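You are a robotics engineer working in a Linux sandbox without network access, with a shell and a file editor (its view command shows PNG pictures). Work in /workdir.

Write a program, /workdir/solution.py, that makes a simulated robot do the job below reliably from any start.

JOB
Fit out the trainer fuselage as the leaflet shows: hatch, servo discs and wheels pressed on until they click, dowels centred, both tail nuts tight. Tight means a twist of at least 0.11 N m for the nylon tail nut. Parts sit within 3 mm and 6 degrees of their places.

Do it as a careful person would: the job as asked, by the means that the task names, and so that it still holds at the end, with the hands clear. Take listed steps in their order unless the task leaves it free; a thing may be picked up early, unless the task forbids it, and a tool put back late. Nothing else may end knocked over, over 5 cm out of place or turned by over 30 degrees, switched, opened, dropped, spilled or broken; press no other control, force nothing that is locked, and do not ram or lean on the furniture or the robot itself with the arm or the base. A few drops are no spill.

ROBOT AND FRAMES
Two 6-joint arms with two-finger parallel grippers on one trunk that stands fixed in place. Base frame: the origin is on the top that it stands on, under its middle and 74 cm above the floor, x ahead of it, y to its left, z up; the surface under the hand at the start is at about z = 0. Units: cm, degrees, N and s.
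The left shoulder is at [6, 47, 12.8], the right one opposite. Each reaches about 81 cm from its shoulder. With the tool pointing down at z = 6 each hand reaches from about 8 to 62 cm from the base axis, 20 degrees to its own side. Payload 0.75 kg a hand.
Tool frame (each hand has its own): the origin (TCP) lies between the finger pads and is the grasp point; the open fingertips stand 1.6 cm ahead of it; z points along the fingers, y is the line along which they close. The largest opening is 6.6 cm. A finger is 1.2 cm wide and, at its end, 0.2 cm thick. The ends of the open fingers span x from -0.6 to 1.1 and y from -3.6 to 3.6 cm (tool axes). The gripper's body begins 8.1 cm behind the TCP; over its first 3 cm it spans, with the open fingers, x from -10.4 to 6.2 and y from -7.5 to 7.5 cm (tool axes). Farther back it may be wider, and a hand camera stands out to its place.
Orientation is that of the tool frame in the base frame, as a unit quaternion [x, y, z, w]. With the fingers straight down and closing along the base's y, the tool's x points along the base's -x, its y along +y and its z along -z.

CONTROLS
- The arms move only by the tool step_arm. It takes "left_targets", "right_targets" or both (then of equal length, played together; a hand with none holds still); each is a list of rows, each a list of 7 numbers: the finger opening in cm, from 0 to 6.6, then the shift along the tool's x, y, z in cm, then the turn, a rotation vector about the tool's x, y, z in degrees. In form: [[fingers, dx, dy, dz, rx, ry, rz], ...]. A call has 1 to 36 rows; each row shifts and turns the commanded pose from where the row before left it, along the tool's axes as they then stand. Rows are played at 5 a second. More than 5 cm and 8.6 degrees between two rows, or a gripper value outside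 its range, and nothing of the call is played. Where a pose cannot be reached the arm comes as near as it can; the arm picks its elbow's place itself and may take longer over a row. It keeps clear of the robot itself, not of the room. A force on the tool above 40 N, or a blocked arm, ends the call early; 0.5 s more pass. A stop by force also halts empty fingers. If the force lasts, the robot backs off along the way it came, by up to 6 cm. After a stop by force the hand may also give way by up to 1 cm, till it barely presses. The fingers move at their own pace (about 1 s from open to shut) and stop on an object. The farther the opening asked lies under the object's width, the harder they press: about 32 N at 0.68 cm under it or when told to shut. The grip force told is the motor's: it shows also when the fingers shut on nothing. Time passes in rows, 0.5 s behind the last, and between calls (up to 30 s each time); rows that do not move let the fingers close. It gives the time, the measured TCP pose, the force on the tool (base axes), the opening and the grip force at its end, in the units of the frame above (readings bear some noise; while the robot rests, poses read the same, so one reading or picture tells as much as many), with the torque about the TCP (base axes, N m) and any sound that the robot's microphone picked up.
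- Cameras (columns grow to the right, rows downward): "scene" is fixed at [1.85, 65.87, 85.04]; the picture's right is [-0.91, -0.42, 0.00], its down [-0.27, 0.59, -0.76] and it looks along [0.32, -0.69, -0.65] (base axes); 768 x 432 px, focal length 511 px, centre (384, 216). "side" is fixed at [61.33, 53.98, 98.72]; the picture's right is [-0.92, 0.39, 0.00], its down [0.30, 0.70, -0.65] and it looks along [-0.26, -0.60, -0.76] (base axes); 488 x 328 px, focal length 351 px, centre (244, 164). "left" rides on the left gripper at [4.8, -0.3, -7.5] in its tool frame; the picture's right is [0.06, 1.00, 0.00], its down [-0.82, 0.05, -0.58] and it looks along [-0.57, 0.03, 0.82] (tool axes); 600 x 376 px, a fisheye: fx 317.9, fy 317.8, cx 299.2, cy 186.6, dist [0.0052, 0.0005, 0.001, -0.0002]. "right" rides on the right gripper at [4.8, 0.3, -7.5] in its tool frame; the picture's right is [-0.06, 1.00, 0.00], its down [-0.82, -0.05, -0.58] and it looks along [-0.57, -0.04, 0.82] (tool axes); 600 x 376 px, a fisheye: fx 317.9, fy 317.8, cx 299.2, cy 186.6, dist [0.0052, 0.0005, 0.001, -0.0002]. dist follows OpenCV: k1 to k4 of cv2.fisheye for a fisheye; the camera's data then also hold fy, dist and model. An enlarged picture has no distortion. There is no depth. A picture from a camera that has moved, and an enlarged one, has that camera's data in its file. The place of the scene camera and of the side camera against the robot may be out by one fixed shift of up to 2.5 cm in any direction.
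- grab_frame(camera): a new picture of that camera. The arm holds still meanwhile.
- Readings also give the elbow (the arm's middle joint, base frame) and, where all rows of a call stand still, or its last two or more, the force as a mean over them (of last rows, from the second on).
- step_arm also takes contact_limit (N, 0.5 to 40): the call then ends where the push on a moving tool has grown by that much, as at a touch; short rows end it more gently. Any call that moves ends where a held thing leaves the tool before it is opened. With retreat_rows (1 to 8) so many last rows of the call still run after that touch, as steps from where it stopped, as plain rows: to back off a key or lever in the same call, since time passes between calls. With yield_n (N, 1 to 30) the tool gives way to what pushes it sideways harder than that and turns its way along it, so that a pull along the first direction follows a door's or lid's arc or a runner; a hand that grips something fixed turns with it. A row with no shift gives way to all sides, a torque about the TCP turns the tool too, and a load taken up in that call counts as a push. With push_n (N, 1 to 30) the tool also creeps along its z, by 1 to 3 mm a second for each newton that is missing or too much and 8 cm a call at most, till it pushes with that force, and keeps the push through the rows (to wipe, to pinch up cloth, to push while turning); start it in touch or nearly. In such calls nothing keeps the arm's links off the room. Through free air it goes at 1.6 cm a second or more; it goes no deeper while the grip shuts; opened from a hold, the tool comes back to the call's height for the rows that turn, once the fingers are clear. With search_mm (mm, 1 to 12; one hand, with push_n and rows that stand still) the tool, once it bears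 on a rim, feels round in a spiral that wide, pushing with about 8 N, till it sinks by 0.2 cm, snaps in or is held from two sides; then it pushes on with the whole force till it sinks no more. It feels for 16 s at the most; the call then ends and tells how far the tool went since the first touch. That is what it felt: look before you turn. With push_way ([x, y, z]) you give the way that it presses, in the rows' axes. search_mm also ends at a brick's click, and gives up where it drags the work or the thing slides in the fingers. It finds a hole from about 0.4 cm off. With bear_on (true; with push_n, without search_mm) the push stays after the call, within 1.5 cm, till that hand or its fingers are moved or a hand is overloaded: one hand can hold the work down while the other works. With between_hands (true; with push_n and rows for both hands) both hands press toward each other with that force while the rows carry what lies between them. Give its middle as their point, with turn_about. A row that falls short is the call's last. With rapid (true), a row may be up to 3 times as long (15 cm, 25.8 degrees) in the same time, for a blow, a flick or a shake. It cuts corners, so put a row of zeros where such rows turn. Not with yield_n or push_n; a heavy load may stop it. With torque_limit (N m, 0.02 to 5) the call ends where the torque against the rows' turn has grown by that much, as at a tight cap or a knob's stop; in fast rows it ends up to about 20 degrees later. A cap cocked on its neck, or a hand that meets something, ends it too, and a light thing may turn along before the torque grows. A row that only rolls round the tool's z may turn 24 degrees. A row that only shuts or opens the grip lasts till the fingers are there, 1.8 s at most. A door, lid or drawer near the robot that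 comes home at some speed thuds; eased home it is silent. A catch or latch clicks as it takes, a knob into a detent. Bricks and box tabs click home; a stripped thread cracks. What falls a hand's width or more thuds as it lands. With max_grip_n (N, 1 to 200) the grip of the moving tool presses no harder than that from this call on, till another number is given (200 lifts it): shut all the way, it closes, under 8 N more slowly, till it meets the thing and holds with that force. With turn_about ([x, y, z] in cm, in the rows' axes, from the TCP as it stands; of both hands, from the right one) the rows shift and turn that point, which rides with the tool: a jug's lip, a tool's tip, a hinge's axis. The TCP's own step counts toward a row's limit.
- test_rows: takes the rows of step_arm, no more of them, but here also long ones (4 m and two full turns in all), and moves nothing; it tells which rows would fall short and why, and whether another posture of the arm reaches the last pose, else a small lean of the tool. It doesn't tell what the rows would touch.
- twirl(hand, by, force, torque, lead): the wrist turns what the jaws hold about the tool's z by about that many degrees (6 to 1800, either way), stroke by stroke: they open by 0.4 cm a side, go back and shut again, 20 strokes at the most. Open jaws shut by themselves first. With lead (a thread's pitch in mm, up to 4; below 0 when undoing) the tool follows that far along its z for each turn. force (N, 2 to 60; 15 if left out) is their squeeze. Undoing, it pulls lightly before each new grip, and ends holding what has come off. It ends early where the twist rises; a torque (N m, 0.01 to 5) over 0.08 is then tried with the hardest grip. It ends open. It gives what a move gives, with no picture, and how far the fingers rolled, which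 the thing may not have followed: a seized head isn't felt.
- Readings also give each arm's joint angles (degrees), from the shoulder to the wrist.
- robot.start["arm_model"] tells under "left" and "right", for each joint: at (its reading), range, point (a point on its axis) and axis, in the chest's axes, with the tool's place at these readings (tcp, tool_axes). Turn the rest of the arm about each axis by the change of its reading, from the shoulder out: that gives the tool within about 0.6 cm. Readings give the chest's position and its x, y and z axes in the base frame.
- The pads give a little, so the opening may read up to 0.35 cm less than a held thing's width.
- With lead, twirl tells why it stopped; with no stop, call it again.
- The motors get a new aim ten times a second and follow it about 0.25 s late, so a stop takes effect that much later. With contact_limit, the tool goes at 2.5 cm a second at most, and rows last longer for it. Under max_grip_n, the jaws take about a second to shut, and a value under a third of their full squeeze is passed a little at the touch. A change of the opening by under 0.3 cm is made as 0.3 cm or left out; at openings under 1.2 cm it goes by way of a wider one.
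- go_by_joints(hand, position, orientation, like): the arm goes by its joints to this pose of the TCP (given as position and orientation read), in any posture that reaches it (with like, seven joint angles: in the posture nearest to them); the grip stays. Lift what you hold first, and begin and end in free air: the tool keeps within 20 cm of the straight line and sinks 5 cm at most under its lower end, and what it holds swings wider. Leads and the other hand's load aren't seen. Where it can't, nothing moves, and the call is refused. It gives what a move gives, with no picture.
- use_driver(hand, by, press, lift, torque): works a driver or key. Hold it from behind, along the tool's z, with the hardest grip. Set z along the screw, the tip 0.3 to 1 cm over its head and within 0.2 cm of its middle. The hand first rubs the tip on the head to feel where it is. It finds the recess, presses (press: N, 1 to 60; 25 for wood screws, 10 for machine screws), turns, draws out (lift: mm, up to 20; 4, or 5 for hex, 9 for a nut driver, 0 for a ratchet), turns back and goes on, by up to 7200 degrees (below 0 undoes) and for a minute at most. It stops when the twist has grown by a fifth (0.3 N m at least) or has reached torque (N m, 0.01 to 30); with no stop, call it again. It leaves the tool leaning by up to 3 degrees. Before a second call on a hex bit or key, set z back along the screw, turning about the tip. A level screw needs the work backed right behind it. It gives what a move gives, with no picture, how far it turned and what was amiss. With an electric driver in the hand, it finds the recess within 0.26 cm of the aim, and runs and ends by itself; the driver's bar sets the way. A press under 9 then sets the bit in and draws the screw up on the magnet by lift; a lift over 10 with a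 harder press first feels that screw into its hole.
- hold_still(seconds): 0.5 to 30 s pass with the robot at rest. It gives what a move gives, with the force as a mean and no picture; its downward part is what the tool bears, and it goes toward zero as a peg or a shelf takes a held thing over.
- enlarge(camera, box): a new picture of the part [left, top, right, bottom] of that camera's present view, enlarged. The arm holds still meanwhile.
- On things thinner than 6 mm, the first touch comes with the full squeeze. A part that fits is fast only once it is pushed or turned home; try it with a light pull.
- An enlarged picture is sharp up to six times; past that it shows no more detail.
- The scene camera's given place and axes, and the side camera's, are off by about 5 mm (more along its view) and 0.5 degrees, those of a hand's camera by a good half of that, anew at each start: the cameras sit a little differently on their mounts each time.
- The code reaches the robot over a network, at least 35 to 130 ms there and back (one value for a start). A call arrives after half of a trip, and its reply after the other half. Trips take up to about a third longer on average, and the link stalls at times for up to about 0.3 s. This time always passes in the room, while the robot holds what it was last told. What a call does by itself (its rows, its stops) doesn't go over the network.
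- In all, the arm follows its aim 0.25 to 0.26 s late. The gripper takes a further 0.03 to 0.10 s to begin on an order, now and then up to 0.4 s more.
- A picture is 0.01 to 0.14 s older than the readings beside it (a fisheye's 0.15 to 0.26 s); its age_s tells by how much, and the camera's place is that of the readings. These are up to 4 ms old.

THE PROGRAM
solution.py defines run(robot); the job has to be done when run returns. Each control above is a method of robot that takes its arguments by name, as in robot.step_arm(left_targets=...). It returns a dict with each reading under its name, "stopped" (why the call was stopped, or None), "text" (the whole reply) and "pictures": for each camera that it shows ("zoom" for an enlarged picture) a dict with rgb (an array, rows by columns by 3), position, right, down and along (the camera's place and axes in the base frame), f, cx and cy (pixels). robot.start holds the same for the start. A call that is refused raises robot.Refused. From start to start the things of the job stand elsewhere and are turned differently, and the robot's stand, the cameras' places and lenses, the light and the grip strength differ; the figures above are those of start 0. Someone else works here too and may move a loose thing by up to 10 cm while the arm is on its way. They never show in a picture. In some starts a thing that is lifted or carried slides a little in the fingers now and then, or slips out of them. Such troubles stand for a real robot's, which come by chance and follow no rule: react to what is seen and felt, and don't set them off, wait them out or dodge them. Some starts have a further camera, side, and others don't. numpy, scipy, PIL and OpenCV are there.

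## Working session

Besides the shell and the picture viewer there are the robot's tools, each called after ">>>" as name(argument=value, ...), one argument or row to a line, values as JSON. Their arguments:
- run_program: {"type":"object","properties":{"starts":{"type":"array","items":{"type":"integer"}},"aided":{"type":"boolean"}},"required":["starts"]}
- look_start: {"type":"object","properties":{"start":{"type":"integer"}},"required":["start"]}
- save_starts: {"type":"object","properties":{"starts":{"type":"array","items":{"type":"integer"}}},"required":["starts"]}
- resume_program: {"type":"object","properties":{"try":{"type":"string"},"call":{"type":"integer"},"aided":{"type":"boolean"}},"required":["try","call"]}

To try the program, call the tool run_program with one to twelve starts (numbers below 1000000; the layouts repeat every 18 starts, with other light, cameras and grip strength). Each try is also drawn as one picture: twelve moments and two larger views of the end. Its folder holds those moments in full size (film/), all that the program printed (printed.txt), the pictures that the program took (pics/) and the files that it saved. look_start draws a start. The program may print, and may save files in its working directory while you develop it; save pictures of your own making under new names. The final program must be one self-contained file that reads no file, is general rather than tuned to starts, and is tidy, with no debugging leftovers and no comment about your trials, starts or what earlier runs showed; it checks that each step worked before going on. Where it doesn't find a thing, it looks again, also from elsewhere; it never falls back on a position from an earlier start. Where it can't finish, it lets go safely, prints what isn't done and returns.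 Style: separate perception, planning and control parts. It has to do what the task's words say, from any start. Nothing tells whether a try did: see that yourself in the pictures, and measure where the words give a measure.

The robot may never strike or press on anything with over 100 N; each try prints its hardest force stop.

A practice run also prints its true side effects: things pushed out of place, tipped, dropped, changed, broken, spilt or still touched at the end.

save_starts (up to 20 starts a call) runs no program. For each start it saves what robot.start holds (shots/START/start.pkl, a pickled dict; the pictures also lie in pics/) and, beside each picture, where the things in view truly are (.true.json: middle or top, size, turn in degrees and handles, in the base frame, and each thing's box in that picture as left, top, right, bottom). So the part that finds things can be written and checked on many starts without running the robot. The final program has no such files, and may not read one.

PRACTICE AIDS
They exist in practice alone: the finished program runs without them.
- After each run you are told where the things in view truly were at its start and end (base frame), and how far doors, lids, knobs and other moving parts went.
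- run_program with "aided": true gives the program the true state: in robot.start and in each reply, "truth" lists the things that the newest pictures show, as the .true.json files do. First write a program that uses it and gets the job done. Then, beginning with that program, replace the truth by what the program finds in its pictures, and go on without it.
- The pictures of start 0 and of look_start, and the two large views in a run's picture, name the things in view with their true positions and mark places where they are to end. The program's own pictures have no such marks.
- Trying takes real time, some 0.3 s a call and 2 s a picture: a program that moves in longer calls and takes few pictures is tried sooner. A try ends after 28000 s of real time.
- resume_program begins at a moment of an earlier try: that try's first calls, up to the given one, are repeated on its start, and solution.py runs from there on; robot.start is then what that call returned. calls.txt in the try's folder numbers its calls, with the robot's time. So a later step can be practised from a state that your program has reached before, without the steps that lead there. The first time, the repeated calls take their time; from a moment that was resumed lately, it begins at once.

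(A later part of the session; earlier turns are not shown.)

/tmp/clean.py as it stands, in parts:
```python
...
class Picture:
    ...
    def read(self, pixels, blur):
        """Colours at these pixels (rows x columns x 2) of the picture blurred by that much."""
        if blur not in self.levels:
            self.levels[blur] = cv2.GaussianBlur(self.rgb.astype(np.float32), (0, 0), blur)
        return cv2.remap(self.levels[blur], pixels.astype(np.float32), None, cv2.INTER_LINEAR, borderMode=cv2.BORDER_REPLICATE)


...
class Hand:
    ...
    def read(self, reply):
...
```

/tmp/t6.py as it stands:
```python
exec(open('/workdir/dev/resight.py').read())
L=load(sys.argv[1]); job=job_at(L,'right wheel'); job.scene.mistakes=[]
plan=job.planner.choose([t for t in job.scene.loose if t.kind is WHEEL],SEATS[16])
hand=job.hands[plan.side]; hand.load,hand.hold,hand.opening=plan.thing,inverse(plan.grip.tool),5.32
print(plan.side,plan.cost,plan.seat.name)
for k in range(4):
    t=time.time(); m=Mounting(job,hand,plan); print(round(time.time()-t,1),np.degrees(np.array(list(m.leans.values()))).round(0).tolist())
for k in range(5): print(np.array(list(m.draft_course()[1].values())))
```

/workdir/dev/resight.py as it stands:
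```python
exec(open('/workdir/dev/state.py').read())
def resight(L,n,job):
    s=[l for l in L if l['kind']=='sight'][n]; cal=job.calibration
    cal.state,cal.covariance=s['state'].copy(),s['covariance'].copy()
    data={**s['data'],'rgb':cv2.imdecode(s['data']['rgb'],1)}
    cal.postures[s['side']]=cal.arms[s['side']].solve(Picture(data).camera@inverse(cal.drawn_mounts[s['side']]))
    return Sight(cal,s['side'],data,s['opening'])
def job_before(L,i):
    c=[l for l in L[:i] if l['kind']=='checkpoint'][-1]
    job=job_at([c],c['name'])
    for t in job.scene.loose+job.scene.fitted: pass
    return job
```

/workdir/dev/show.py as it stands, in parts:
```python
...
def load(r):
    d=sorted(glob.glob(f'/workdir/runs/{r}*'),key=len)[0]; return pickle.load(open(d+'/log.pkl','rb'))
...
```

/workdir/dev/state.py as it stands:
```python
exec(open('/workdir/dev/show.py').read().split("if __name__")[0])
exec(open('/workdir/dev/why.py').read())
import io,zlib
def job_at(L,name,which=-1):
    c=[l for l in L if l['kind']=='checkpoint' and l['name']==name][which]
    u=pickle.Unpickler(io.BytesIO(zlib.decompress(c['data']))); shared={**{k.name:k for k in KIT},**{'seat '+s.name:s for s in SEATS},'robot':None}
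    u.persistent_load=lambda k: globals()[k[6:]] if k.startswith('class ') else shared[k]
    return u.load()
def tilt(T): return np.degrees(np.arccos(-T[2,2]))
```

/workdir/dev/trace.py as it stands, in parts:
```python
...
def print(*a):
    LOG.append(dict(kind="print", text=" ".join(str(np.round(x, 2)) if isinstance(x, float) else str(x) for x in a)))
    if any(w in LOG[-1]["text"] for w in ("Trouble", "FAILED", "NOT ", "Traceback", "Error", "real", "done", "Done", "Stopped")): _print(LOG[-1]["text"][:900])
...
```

View /workdir/v/a.png

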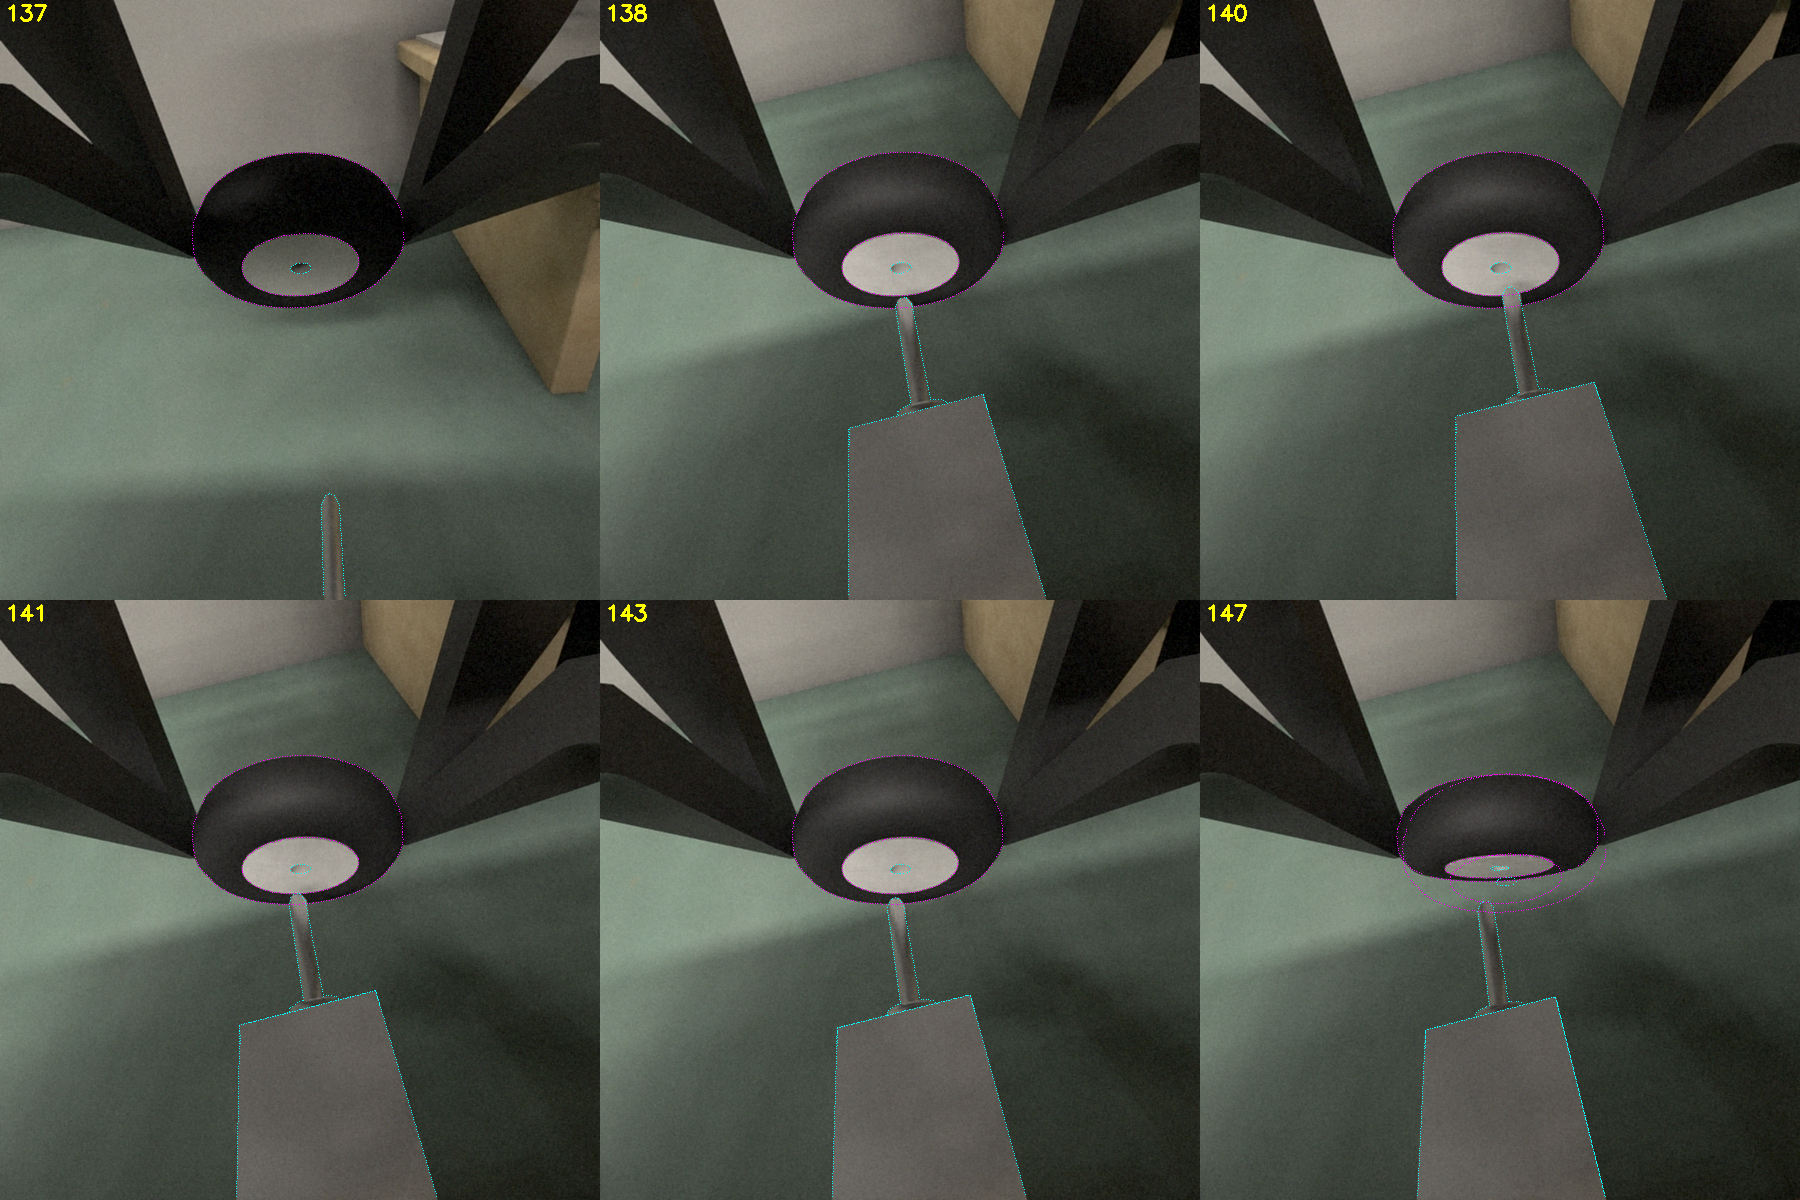

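View /workdir/runs/044_start72/film/10_1547s.png

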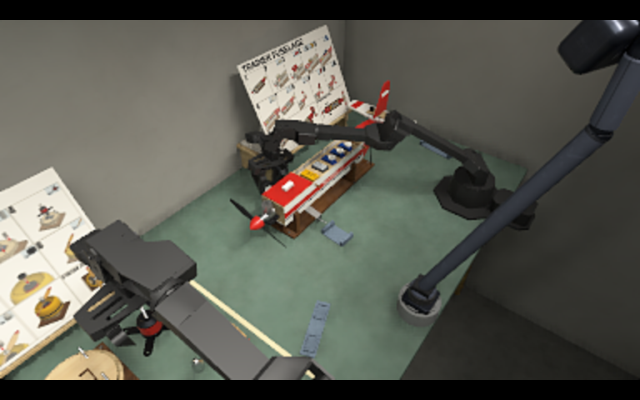

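```bash
cd /workdir; python /tmp/t6.py 044_start72 2>&1 | cut -c1-260; python dev/show.py 041_start58 1354 1402 | grep -v " fit " | cut -c1-200; grep -n "AXLES" -A6 src/52_grips.py | head -40; cat src/15_arm.py
```

```text
right 7.699194307549538 right wheel
course 5.2 [0.1  0.07 0.14 0.17 0.14 0.15 0.19]
3.9 [[-4.0, 13.0, -2.0], [-4.0, 11.0, -1.0], [0.0, 7.0, 2.0], [2.0, 4.0, 3.0], [5.0, -1.0, 7.0], [8.0, -8.0, 11.0], [12.0, -18.0, 13.0]]
course 5.2 [0.1  0.07 0.13 0.18 0.14 0.14 0.38]
10.4 [[-4.0, 13.0, -2.0], [-4.0, 11.0, -1.0], [0.0, 7.0, 2.0], [2.0, 4.0, 3.0], [5.0, -1.0, 7.0], [8.0, -8.0, 11.0], [10.0, -15.0, -6.0]]
course 5.2 [0.13 0.07 0.13 0.17 0.14 0.22 0.38]
5.4 [[-5.0, 13.0, -4.0], [-4.0, 11.0, -1.0], [0.0, 7.0, 2.0], [2.0, 4.0, 3.0], [5.0, -1.0, 7.0], [8.0, -7.0, -7.0], [10.0, -14.0, -9.0]]
course 5.2 [0.13 0.07 0.13 0.17 0.14 0.15 0.26]
20.0 [[-5.0, 13.0, -3.0], [-4.0, 11.0, -1.0], [0.0, 7.0, 2.0], [2.0, 4.0, 3.0], [5.0, -1.0, 7.0], [8.0, -8.0, 11.0], [10.0, -17.0, 16.0]]
[0.1  0.07 0.11 0.17 0.14 0.21 0.38]
[0.1  0.08 0.13 0.17 0.15 0.22 0.38]
[ 0.1   0.07 -0.06  0.17  0.14  0.15 -0.08]
[-0.08  0.03  0.14  0.17  0.15  0.15  0.37]
[0.1  0.07 0.13 0.17 0.15 0.21 0.37]
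1354 t1391.7 r go/travel/follow n22  tip [ -9.55 -15.18   7.84] lag [ 0.15  0.5   0.84  0.19 -0.41 -0.04] -+--++ F [-1.7  0.3  1. ] o5.26  
1357 >> held 0.95 [-0.   -0.   -0.02 -0.19  0.31  0.06]
1359 t1396.0 r come_near/trace/follow n12  tip [ -9.51 -14.9    3.81] lag [-0.26  1.34 -0.34  0.29  0.48  0.11] ++--+- F [4.6 3.5 1.4] o5.24  
1360 >> down [ 0.27 -0.04  0.  ] [4.6, 3.5, 1.4]
1361 t1397.0 send cmd [39.59 58.6  23.91] aim [39.92 60.93 24.94] err [-0.28 -0.58  1.12  0.02 -1.22 -0.11] ---++- bias [-0.    0.03 -0.05] tip [ -9.83 -13.75   3.74]
1362 t1397.9 send cmd [39.12 58.71 24.56] aim [39.26 60.64 25.47] err [ 0.36 -0.24 -0.6  -0.15  1.27  0.34] --+++- bias [-0.2  -0.38  0.74] tip [ -9.54 -12.53   4.04]
1363 t1398.8 send cmd [38.17 58.59 25.06] aim [38.66 60.51 25.35] err [-0.35 -0.07  0.82  0.42 -1.04 -0.43] --+++- bias [ 0.15 -0.38  0.13] tip [ -9.73 -12.71   3.28]
1366 >> held 0.94 [ 0.   -0.    0.   -0.    0.08  0.03]
1368 t1400.0 send cmd [37.7  59.59 22.64] aim [37.95 61.52 23.51] err [ 0.18 -1.11  0.26 -0.29  0.05 -0.11] --+++- bias [-0.09 -0.38  0.71] tip [ -9.46 -12.05   4.65]
1369 t1401.0 send cmd [40.07 61.51 21.82] aim [39.73 61.73 23.6 ] err [ 0.16 -0.33  0.01  0.4  -0.91 -0.37] ++---+ bias [-0.   -0.38  0.71] tip [ -9.19 -13.51   4.08]
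1370 t1401.8 send cmd [38.61 59.83 23.07] aim [39.06 61.53 23.95] err [-0.23  0.3   0.61 -0.18  0.42  0.37] --+++- bias [ 0.11 -0.61  0.72] tip [-10.15 -12.83   2.75]
1371 t1402.7 send cmd [38.25 59.37 22.39] aim [38.48 61.36 23.88] err [ 0.09  0.33 -0.99  0.06  0.49  0.12] --+++- bias [-0.12 -0.31  1.33] tip [ -9.47 -12.45   3.79]
1374 >> held 0.93 [ 0.01 -0.   -0.   -0.   -0.07  0.01]
1376 t1404.0 send cmd [37.66 59.3  22.69] aim [37.95 61.53 23.48] err [ 0.15 -0.42 -0.93 -0.36  0.79 -0.12] --+++- bias [-0.05 -0.07  0.64] tip [ -9.51 -12.09   4.54]
1377 t1404.9 send cmd [40.05 61.42 23.23] aim [39.73 61.74 23.57] err [ 0.11  0.74 -0.33  0.3  -0.42 -0.67] +++--+ bias [ 0.02 -0.28  0.17] tip [ -9.43 -13.39   3.02]
1378 t1405.8 send cmd [38.63 58.99 23.81] aim [39.07 61.54 23.92] err [-0.13  0.51 -0.25 -0.44  0.51  0.25] --+++- bias [ 0.1   0.24 -0.06] tip [-10.   -12.99   3.04]
1379 t1406.7 send cmd [38.17 58.32 23.99] aim [38.48 61.37 23.85] err [-0.03 -1.17 -0.15  0.26  0.35  0.  ] --+++- bias [-0.03  0.75 -0.31] tip [ -9.51 -12.51   4.98]
1382 >> held 0.93 [-0.    0.   -0.   -0.07 -0.06  0.02]
1384 t1407.9 send cmd [37.66 59.25 23.83] aim [37.95 61.48 23.56] err [ 0.1  -1.24  0.7  -0.13 -0.42  0.15] --+++- bias [-0.05 -0.07 -0.42] tip [ -9.45 -12.12   4.57]
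1385 t1408.8 send cmd [36.96 58.66 24.74] aim [37.3  60.88 24.82] err [-0.13 -0.43  0.3   0.08 -0.23  0.16] --+++- bias [ 0.   -0.07 -0.07] tip [ -9.59 -11.77   3.87]
1386 >> right wheel try 0 miss [-0.05  0.04  0.31]
1387 t1409.6 send cmd [36.33 58.55 25.04] aim [36.67 60.77 25.12] err [-0.16 -0.35  0.62 -0.07 -1.09 -0.02] --+++- bias [ 0.   -0.07 -0.07] tip [ -9.49 -11.58   3.65]
1388 t1412.5 r wiggle/wiggle/push n11  tip [ -9.39 -11.46   3.71] lag [-1.56  1.21  1.47 -0.68 -0.46 -0.19] +-+--+ F [ 3.6 -1.5 -0.9] o5.24  
1389 t1413.3 send cmd [36.14 58.76 24.64] aim [36.48 60.98 24.72] err [-0.06 -0.75  1.12  0.18 -0.86  0.04] --+++- bias [ 0.   -0.07 -0.07] tip [ -9.42 -11.16   3.8 ]
1390 >> wiggled [0.06 0.64 0.28]
1393 >> held 0.94 [ 0.   -0.01  0.01  0.12 -0.78  0.15]
1395 t1416.1 r advance/stroke/follow n9  tip [ -9.32 -10.28   3.8 ] lag [ 0.1   0.55  0.71 -0.49 -0.81  0.39] -+-++- F [-2.9 -1.7 -0.2] o5.21  
1396 t1419.0 r wiggle/wiggle/push n11  tip [ -9.25 -10.24   3.77] lag [-1.54  2.06 -0.17 -0.74  0.38  0.23] +-++-- F [9.5 2.9 1.3] o5.2  
1397 >> stuck 1.57 0.07 0.68
1398 t1420.4 r advance/stroke/follow n4  tip [ -9.28 -10.19   3.8 ] lag [-0.    3.07 -4.28 -0.13  1.7   0.87] -+-++- F [-2.7 -0.4  1.2] o5.21  
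1399 t1423.2 r wiggle/wiggle/push n11  tip [ -9.27 -10.03   3.79] lag [-1.52  0.87  2.17 -0.67 -0.7   0.02] +-++-- F [10.4  2.6  1. ] o5.2  
1400 >> stuck 0.68 -0.05 0.47
1401 t1424.5 r advance/stroke/follow n3  tip [-9.33 -9.94  3.79] lag [-0.36  2.04  0.16 -0.63 -0.23  0.32] +-++-- F [10.9  6.4 -0.7] o5.2  
149:HOLES, AXLES = ([seat for seat in SEATS if seat.kind is kind] for kind in (DOWEL, WHEEL))
150-
151-
152-class Aims:
153-    """Small offsets at which a gate may truly lie; each try that fails makes those near it less likely."""
154-
155-    def __init__(self, seat, count=300):


# ======================================================================================================
# KINEMATICS
# ======================================================================================================
class Kinematics:
    """Waist, shoulder, elbow and a roll-pitch-roll wrist, with the lengths and limits of the robot's arm model."""

    def __init__(self, start, side):
        model, joints = start["arm_model"][side], [0, 1, 3, 4, 5, 6]
        points = np.array(model["point"])
        upper = points[3] - points[1]
        self.shoulder = points[1] + [0, 0, start["chest position"][2]]
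        self.lengths = np.linalg.norm([upper, points[5] - points[3], model["tcp"] - points[5]], axis=1)
        self.bend = np.degrees(np.arctan2(np.cross(UP, upper) @ model["axis"][1], upper[2])) - model["at"][1]
        self.limits = np.array(model["range"])[joints]

    def frames(self, joints):
        """The frames of the six joints, then the tool's."""
        upper = self.lengths[0] * np.array([np.sin(np.radians(self.bend)), 0, np.cos(np.radians(self.bend))])
        links = [self.shoulder, 0 * UP, upper, self.lengths[1] * UP, 0 * UP, 0 * UP]
        frames = [np.eye(4)]
        for link, axis, angle in zip(links, "zyyzyz", joints):
            frames.append(frames[-1] @ pose(link) @ spin(axis, angle))
        return frames[1:] + [frames[-1] @ shift(z=self.lengths[2])]

    def tool(self, joints):
        return self.frames(joints)[-1]

    def twists(self, joints):
        """The motion of the tool, as a twist in the base frame, for one degree of each joint (columns)."""
        axes = [(frame[:3, 3], frame[:3, "xyz".index(axis)]) for frame, axis in zip(self.frames(joints), "zyyzyz")]
        return np.radians([np.r_[np.cross(point, axis), axis] for point, axis in axes]).T

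    def solve(self, tools):
        """Joint angles for tool poses, with the elbow up and the wrist bent down; NaN where they are clearly too far."""
        upper, fore, hand = self.lengths
        x, y, z = np.moveaxis(tools[..., :3, 3] - hand * tools[..., :3, 2] - self.shoulder, -1, 0)
        waist, distance = np.arctan2(y, x), np.sqrt(x * x + y * y + z * z)
        cosine = (distance ** 2 - upper ** 2 - fore ** 2) / (2 * upper * fore)
        fold = np.where(np.abs(cosine) < 1.03, np.arccos(cosine.clip(-1, 1)), np.nan)
        raised = np.arctan2(np.hypot(x, y), z) - np.arctan2(fore * np.sin(fold), upper + fore * np.cos(fold))
        c, s, cp, sp = np.cos(waist), np.sin(waist), np.cos(raised + fold), np.sin(raised + fold)
        forearm = np.moveaxis(np.array([[c * cp, s * cp, -sp], [-s, c, 0 * c], [c * sp, s * sp, cp]]), (0, 1), (-2, -1))
        w = forearm @ tools[..., :3, :3]
        wrist = np.arctan2(w[..., 1, 2], w[..., 0, 2]), np.arccos(w[..., 2, 2].clip(-1, 1)), np.arctan2(w[..., 2, 1], -w[..., 2, 0])
        return np.degrees(np.stack([waist, raised, fold, *wrist], axis=-1)) + [0, -self.bend, self.bend, 0, 0, 0]

    @staticmethod
    def sweep(first, second):
        """Roughly how many centimetres the hand travels between two sets of joint angles."""
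        return np.linalg.norm((second - first) * [0.85, 0.85, 0.7, 0.35, 0.35, 0.2])

    def slack(self, joints):
        """Degrees left to the nearest joint limit, stretched elbow or straight wrist; below zero out of reach."""
        low = np.maximum(self.limits[:, 0], [-110, -180, self.bend + 12, -110, 14, -180])
        high = np.minimum(self.limits[:, 1], [110, 180, 165, 110, 180, 180])
        return np.nan_to_num(np.minimum(joints - low, high - joints).min(-1), nan=-90)
```

```bash
cd /workdir; python dev/show.py 044_start72 1668 1700 | grep -v " fit " | cut -c1-200; python dev/show.py 044_start76 1520 1548 | grep -v " fit " | cut -c1-200; python dev/show.py 044_start72 p 179 180 181 182
```

```text
1669 t1576.9 send cmd [35.85 59.6  21.74] aim [36.32 61.22 22.7 ] err [-0.13  0.19  0.35 -0.14 -0.17 -0.3 ] --+++- bias [ 0.13 -0.67  0.82] tip [ -9.94 -12.1    3.77]
1670 t1577.8 send cmd [38.58 61.65 20.36] aim [38.31 61.68 22.42] err [ 0.17  0.42 -1.12  0.11  0.19  0.4 ] ++---- bias [ 0.07 -0.57  0.99] tip [ -8.85 -13.86   4.63]
1671 t1578.7 send cmd [37.07 59.46 22.25] aim [37.59 61.48 22.62] err [ 0.35 -0.17  0.93 -0.13 -0.34 -0.2 ] --+++- bias [ 0.19 -0.28  0.21] tip [ -9.37 -12.67   3.83]
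1672 t1579.5 send cmd [36.05 59.51 21.2 ] aim [36.92 61.35 22.48] err [-0.36  0.34 -1.17  0.02  1.34  0.1 ] --+++- bias [ 0.54 -0.46  1.13] tip [-10.13 -12.54   4.44]
1675 >> held 0.86 [-0.01  0.    0.    0.1   0.01  0.02]
1677 t1580.7 send cmd [35.67 59.46 21.61] aim [36.29 61.54 22.07] err [-0.34  0.06 -1.25 -0.05  0.98 -0.33] --+++- bias [ 0.28 -0.22  0.31] tip [-10.05 -12.29   4.79]
1678 t1581.5 send cmd [35.25 59.21 22.72] aim [35.7  61.31 22.55] err [-0.11 -0.2   0.66 -0.08 -0.96 -0.01] --+++- bias [ 0.11 -0.19 -0.31] tip [ -9.74 -11.89   4.07]
1679 >> right wheel try 2 miss [-0.01 -0.09 -0.1 ]
1680 t1582.3 send cmd [34.69 59.44 22.45] aim [35.14 61.54 22.28] err [-0.23 -0.24  0.63 -0.13 -1.31  0.46] --+++- bias [ 0.11 -0.19 -0.31] tip [ -9.72 -11.72   4.08]
1681 t1585.0 r wiggle/wiggle/push n11  tip [ -9.58 -11.52   4.12] lag [-1.46  1.68  0.41 -0.34  0.25 -0.07] +-+--+ F [9.9 2.6 2.8] o5.15  
1682 t1585.9 send cmd [34.46 59.52 22.42] aim [34.91 61.62 22.24] err [ 0.02 -0.32  0.46 -0.44 -0.98  0.28] --+++- bias [ 0.11 -0.19 -0.31] tip [ -9.61 -11.43   4.19]
1683 >> wiggled [0.08 0.39 0.05]
1687 >> held 0.78 [-0.    0.01  0.01  0.07 -0.19 -0.27]
1689 t1588.7 r advance/stroke/follow n9  tip [ -9.6  -10.64   4.27] lag [ 0.65 -0.13  1.17 -1.82 -1.1   2.44] -+-++- F [3.1 5.8 8.1] o5.15  
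1690 t1591.5 r wiggle/wiggle/push n11  tip [ -9.6  -10.7    4.24] lag [-1.62  1.03  1.24 -0.45 -0.55 -0.21] +-++-- F [-5.4 -7.7 -3.8] o5.15  
1691 >> stuck 1.79 0.29 1.07
1692 t1593.4 r advance/stroke/follow n7  tip [ -9.6  -10.41   4.36] lag [ 0.54  0.61 -0.48 -1.66 -0.31  2.77] -+-++- F [-9.8 -2.2  3.8] o5.15  
1693 t1596.2 r wiggle/wiggle/push n11  tip [ -9.61 -10.49   4.34] lag [-1.61  1.17  0.75 -0.51 -0.23 -0.02] +-++-- F [-6.  -8.2 -3.1] o5.15  
1694 >> stuck 1.07 -0.05 0.86
1695 t1598.0 r advance/stroke/follow n6  tip [ -9.62 -10.32   4.33] lag [ 0.47 -0.14  1.12 -1.34 -1.06  2.09] -+-++- F [3.1 5.5 8.9] o5.15  
1696 t1600.9 r wiggle/wiggle/push n11  tip [ -9.61 -10.41   4.34] lag [-1.59  0.63  1.83 -0.56 -0.95 -0.12] +-++-- F [8.5 1.5 3.2] o5.15  
1697 >> stuck 0.86 -0.05 0.77
1698 >> right wheel short 0.77 
1699 >> Trouble with the right wheel: it sticks.
1520 t1432.1 send cmd [38.56 58.65 24.69] aim [38.83 59.09 25.92] err [ 0.16  0.2   0.12 -0.23  0.14  0.01] -++++- bias [-0.07 -0.16  1.07] tip [ -9.5  -12.64   4.55]
1523 >> held 0.9 [-0.    0.    0.    0.03  0.05 -0.  ]
1525 t1433.2 send cmd [38.03 58.82 24.87] aim [38.41 59.4  26.1 ] err [-0.08  0.3  -0.64  0.08  1.09 -0.2 ] -++++- bias [ 0.04 -0.02  1.07] tip [ -9.93 -12.06   4.22]
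1526 t1434.0 send cmd [37.48 58.59 25.35] aim [37.82 59.31 26.26] err [-0.03  0.31 -0.22  0.13 -0.41  0.15] -++++- bias [0.   0.13 0.75] tip [ -9.58 -11.96   4.06]
1527 >> right wheel try 3 miss [ 0.13  0.02 -0.18]
1528 t1434.9 send cmd [36.93 59.03 24.68] aim [37.28 59.76 25.58] err [-0.24  0.21 -0.48 -0.1  -0.32  0.6 ] -++++- bias [0.   0.13 0.75] tip [ -9.71 -11.85   4.2 ]
1529 t1437.7 r wiggle/wiggle/push n11  tip [ -9.52 -11.46   4.29] lag [-1.42  1.86  1.51 -0.63 -0.26 -0.16] +-+--+ F [ 3.3 -1.4 -5.4] o5.19  
1530 t1438.5 send cmd [36.71 59.24 24.41] aim [37.05 59.96 25.31] err [-0.08 -0.25  0.37  0.27 -0.52  0.32] -++++- bias [0.   0.13 0.75] tip [ -9.51 -11.41   4.17]
1531 >> wiggled [ 0.17  0.59 -0.02]
1535 >> held 0.84 [ 0.04  0.   -0.05  0.05 -3.72  0.26]
1537 t1441.2 r advance/stroke/follow n9  tip [ -9.58 -10.73   4.47] lag [ 0.38  0.94  0.19 -1.92 -0.35  2.4 ] -+-++- F [-10.5  -4.2  -1.6] o5.19  
1538 t1444.0 r wiggle/wiggle/push n11  tip [ -9.56 -10.83   4.48] lag [-1.79  1.97  0.4  -0.73  0.16 -0.22] +-++-- F [12.6  4.1  2. ] o5.16  
1539 >> stuck 1.59 0.09 0.97
1540 t1445.8 r advance/stroke/follow n6  tip [ -9.64 -10.62   4.58] lag [ 0.22  0.57 -0.15 -1.61 -0.63  2.02] -++++- F [-1.6  1.7  2.3] o5.16  
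1541 t1448.6 r wiggle/wiggle/push n11  tip [ -9.59 -10.72   4.6 ] lag [-1.77  1.43  1.24 -0.84 -0.29 -0.12] +-++-- F [ 3.7 -2.9 -3.2] o5.16  
1542 >> stuck 0.97 -0.05 0.86
1543 t1450.4 r advance/stroke/follow n6  tip [ -9.66 -10.55   4.64] lag [ 0.02  0.15  0.66 -0.95 -0.93  1.49] -++++- F [7.4 7.9 7.8] o5.16  
1544 t1453.2 r wiggle/wiggle/push n11  tip [ -9.6  -10.63   4.68] lag [-1.84  1.31  1.34 -0.64 -0.28 -0.13] +-++-- F [7.7 1.1 1.2] o5.16  
1545 >> stuck 0.86 -0.05 0.77
1546 >> right wheel short 0.77 
1547 >> Trouble with the right wheel: it sticks.
```

```bash
cd /workdir; cat dev/trace.py; cat dev/x8.py; cat > /tmp/t7.py <<'E'
exec(open('/workdir/dev/resight.py').read())
L=load('044_start72')
for i,l in enumerate(L):
    if 1374<=i<1445 and l['kind']=='play': print(i,l['reply']['right_joint angles'],l['joints'].round(2))
    if 1374<=i<1384 and l['kind']=='send': print(l.keys())
E
python /tmp/t7.py
```

```text
# ---------------------------------------------------------------- development trace
import pickle, time, traceback
np.set_printoptions(precision=2, suppress=True, linewidth=220)
LOG = []
def _wrap(cls, name, after):
    inner = getattr(cls, name)
    def outer(self, *a, **k):
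        r = inner(self, *a, **k)
        after(self, r, *a, **k)
        return r
    setattr(cls, name, outer)
def _caller(n=3):
    return "/".join(f.name for f in traceback.extract_stack()[-n - 6:-2] if f.name not in ("outer", "<lambda>", "_caller", "<module>"))
_hand_play = Hand.play
def _play(h, poses, **k):
    try: _hand_play(h, poses, **k)
    finally:
        LOG.append(dict(kind="play", by=_caller(), side=h.side, n=len(poses), options=k, joints=h.joints, aim=h.arm.solve(poses[-1] if poses else h.command), ways=h.ways.copy(),
                    tool=h.tool, fingers=h.fingers, reply={a: b for a, b in h.reply.items() if a != "pictures"}))
Hand.play = _play
def _homed(h, r, goal, way, before, *a, **k):
    LOG.append(dict(kind="homed", miss=h.miss(pose(-before * way) @ goal, (0.3, 0, 1.6)), t=h.reply["t"]))
_wrap(Hand, "creep", _homed)
_sight_init = Sight.__init__
def _init(self, cal, side, data, opening):
    _sight_init(self, cal, side, data, opening)
    self.number = sum(l["kind"] == "sight" for l in LOG)
    LOG.append(dict(kind="sight", by=_caller(), side=side, number=self.number, data={**data, "rgb": cv2.imencode(".png", data["rgb"])[1]}, opening=opening,
                    state=cal.state.copy(), covariance=cal.covariance.copy(), camera=self.camera, truth=list(TRUTH)))
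Sight.__init__ = _init
_fit = fit
def fit(pictures, solids, guess, covariance, others=(), count=450):
    r = _fit(pictures, solids, guess, covariance, others, count)
    by = _caller()
    if "candidates" not in by and "notice" not in by:
        name = next((k.name for k in [FUSELAGE, *KIT] if k.solids is solids), "fingers")
        LOG.append(dict(kind="fit", by=by, name=name, guess=guess, prior=covariance, pose=r.pose, covariance=r.covariance, quality=r.quality, count=r.count,
                        surprise=r.surprise, sight=sum(l["kind"] == "sight" for l in LOG) - 1))
    return r
_print = print
def print(*a):
    LOG.append(dict(kind="print", text=" ".join(str(np.round(x, 2)) if isinstance(x, float) else str(x) for x in a)))
    if any(w in LOG[-1]["text"] for w in ("Trouble", "FAILED", "NOT ", "Traceback", "Error", "real", "done", "Done", "Stopped")): _print(LOG[-1]["text"][:900])
import io, base64, zlib
CALLS = [0]
class Counted:
    def __init__(self, robot): self.robot, self.start, self.Refused = robot, robot.start, robot.Refused
    def __getattr__(self, name):
        def call(**k):
            CALLS[0] += 1
            r = getattr(self.robot, name)(**k)
            if name not in ("step_arm", "enlarge", "go_by_joints"):
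                LOG.append(dict(kind="call", name=name, args=k, reply={a: b for a, b in r.items() if a != "pictures"}))
            if r.get("truth"): TRUTH[:] = r["truth"]
            return r
        return call
TRUTH = []
def _shared():
    return {**{k.name: k for k in KIT}, **{"seat " + s.name: s for s in SEATS}}
def checkpoint(job, name):
    out = io.BytesIO(); p = pickle.Pickler(out); ids = {id(v): k for k, v in _shared().items()}; ids[id(job.robot)] = "robot"
    p.persistent_id = lambda o: ids.get(id(o)) or ("class " + o.__name__ if isinstance(o, type) and globals().get(o.__name__) is o and o.__module__ == __name__ else None)
    replies = {h: h.reply for h in job.hands.values()}
    for h in replies: h.reply = {a: b for a, b in h.reply.items() if a != "pictures"}
    p.dump(job)
    LOG.append(dict(kind="checkpoint", name=name, call=CALLS[0], data=zlib.compress(out.getvalue())))
def restore(robot, data=None):
    u = pickle.Unpickler(io.BytesIO(zlib.decompress(data or base64.b64decode(CHECKPOINT)))); shared = {**_shared(), "robot": robot}
    u.persistent_load = lambda k: globals()[k[6:]] if k.startswith("class ") else shared[k]
    return u.load()
_fit_part = Job.fit_part
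def _checked(job, seat):
    checkpoint(job, seat.name)
    return _fit_part(job, seat)
Job.fit_part = _checked
_run = run
def run(robot):
    began = time.time()
    import threading, ctypes
    me, done = threading.get_ident(), threading.Event()
    def watchdog():
        last, since = None, time.time()
        while not done.wait(5):
            if CALLS[0] != last: last, since = CALLS[0], time.time()
            if time.time() - began > globals().get("TIME_LIMIT", 900) or time.time() - since > 300:
                ctypes.pythonapi.PyThreadState_SetAsyncExc(ctypes.c_ulong(me), ctypes.py_object(TimeoutError))
    threading.Thread(target=watchdog, daemon=True).start()
    CALLS[0] = globals().get("FIRST_CALL", 0)
    try:
        globals().get("experiment", _run)(Counted(robot))
    except Exception:
        print(traceback.format_exc()[-700:])
    done.set()
    print("real", round(time.time() - began), "cpu", round(time.process_time()))
    pickle.dump(LOG, open("log.pkl", "wb"))
_hand_send = Hand.send
def _send(h, joints):
    before = h.joints.copy()
    try: _hand_send(h, joints)
    finally: LOG.append(dict(kind="send", by=_caller(), side=h.side, aim=joints, before=before, joints=h.joints.copy(), ways=h.ways.copy(), bias=h.bias.copy(), lag=h.lag(joints, h.ways), tool=h.tool, t=h.reply["t"], force=h.reply[h.side + "_force"]))
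Hand.send = _send
TIME_LIMIT = 1100
def experiment(robot):
    job = Job(robot); job.survey()
    if np.allclose(robot.start["right_position"], [29.1, -20.03, 28.15], atol=0.3) and np.allclose(robot.start["left_position"], [39.58, 46.87, 27.35], atol=0.3):
        for seat in SEATS[:4]: job.do_step(seat)
    else:
        servos = [t for t in job.scene.loose if t.kind is SERVO]
        for n, servo in enumerate(servos[:2]):
            if n == 0:
                plan = job.planner.relay(servo, job.planner.free_spots(servo, 1)[0], 40, SERVO.rests[1 + int(robot.start["right_position"][0] * 100) % 2])
                if plan: job.carry_out(plan)
                print("done laying", plan and plan.seat.pose[:3, 3], [(t.centre.round(1), t.pose[:3, 2].round(1)) for t in job.scene.loose if t.kind is SERVO])
            elif servo in job.scene.loose:
                plan = job.planner.relay(servo, SEATS[4]); hand = job.hands[plan.side]
                job.take(hand, plan); hand.trace([shift(z=4) @ hand.tool], 1)
                job.move(hand, shift(z=6) @ plan.seat.pose @ spin("y", 24) @ plan.grip.tool)
                hand.release(); hand.set_fingers(5); job.find_again(servo)
                print("done dropping", [(t.centre.round(1), t.pose[:3, 2].round(1)) for t in job.scene.loose if t.kind is SERVO])
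    for seat in SEATS[4:7]: job.do_step(seat)
    print("done servos")
    job.clear_hands()
1374 [39.5, 51.1, 0.0, 39.2, -10.5, 64.0, 39.5] [ 39.48  51.11  39.17 -10.46  63.93  39.57]
1379 [40.0, 58.0, 0.0, 31.9, -11.5, 68.9, 39.4] [ 39.96  57.92  32.07 -11.61  68.71  39.46]
dict_keys(['kind', 'by', 'side', 'aim', 'before', 'joints', 'ways', 'bias', 'lag', 'tool', 't', 'force'])
dict_keys(['kind', 'by', 'side', 'aim', 'before', 'joints', 'ways', 'bias', 'lag', 'tool', 't', 'force'])
dict_keys(['kind', 'by', 'side', 'aim', 'before', 'joints', 'ways', 'bias', 'lag', 'tool', 't', 'force'])
1408 [36.0, 59.9, 0.0, 25.7, 4.8, 81.7, 43.5] [36.01 59.82 25.74  4.74 81.65 43.58]
1438 [36.0, 60.3, 0.0, 25.6, 5.0, 81.5, 43.4] [36.02 60.39 25.47  4.91 81.54 43.45]
```

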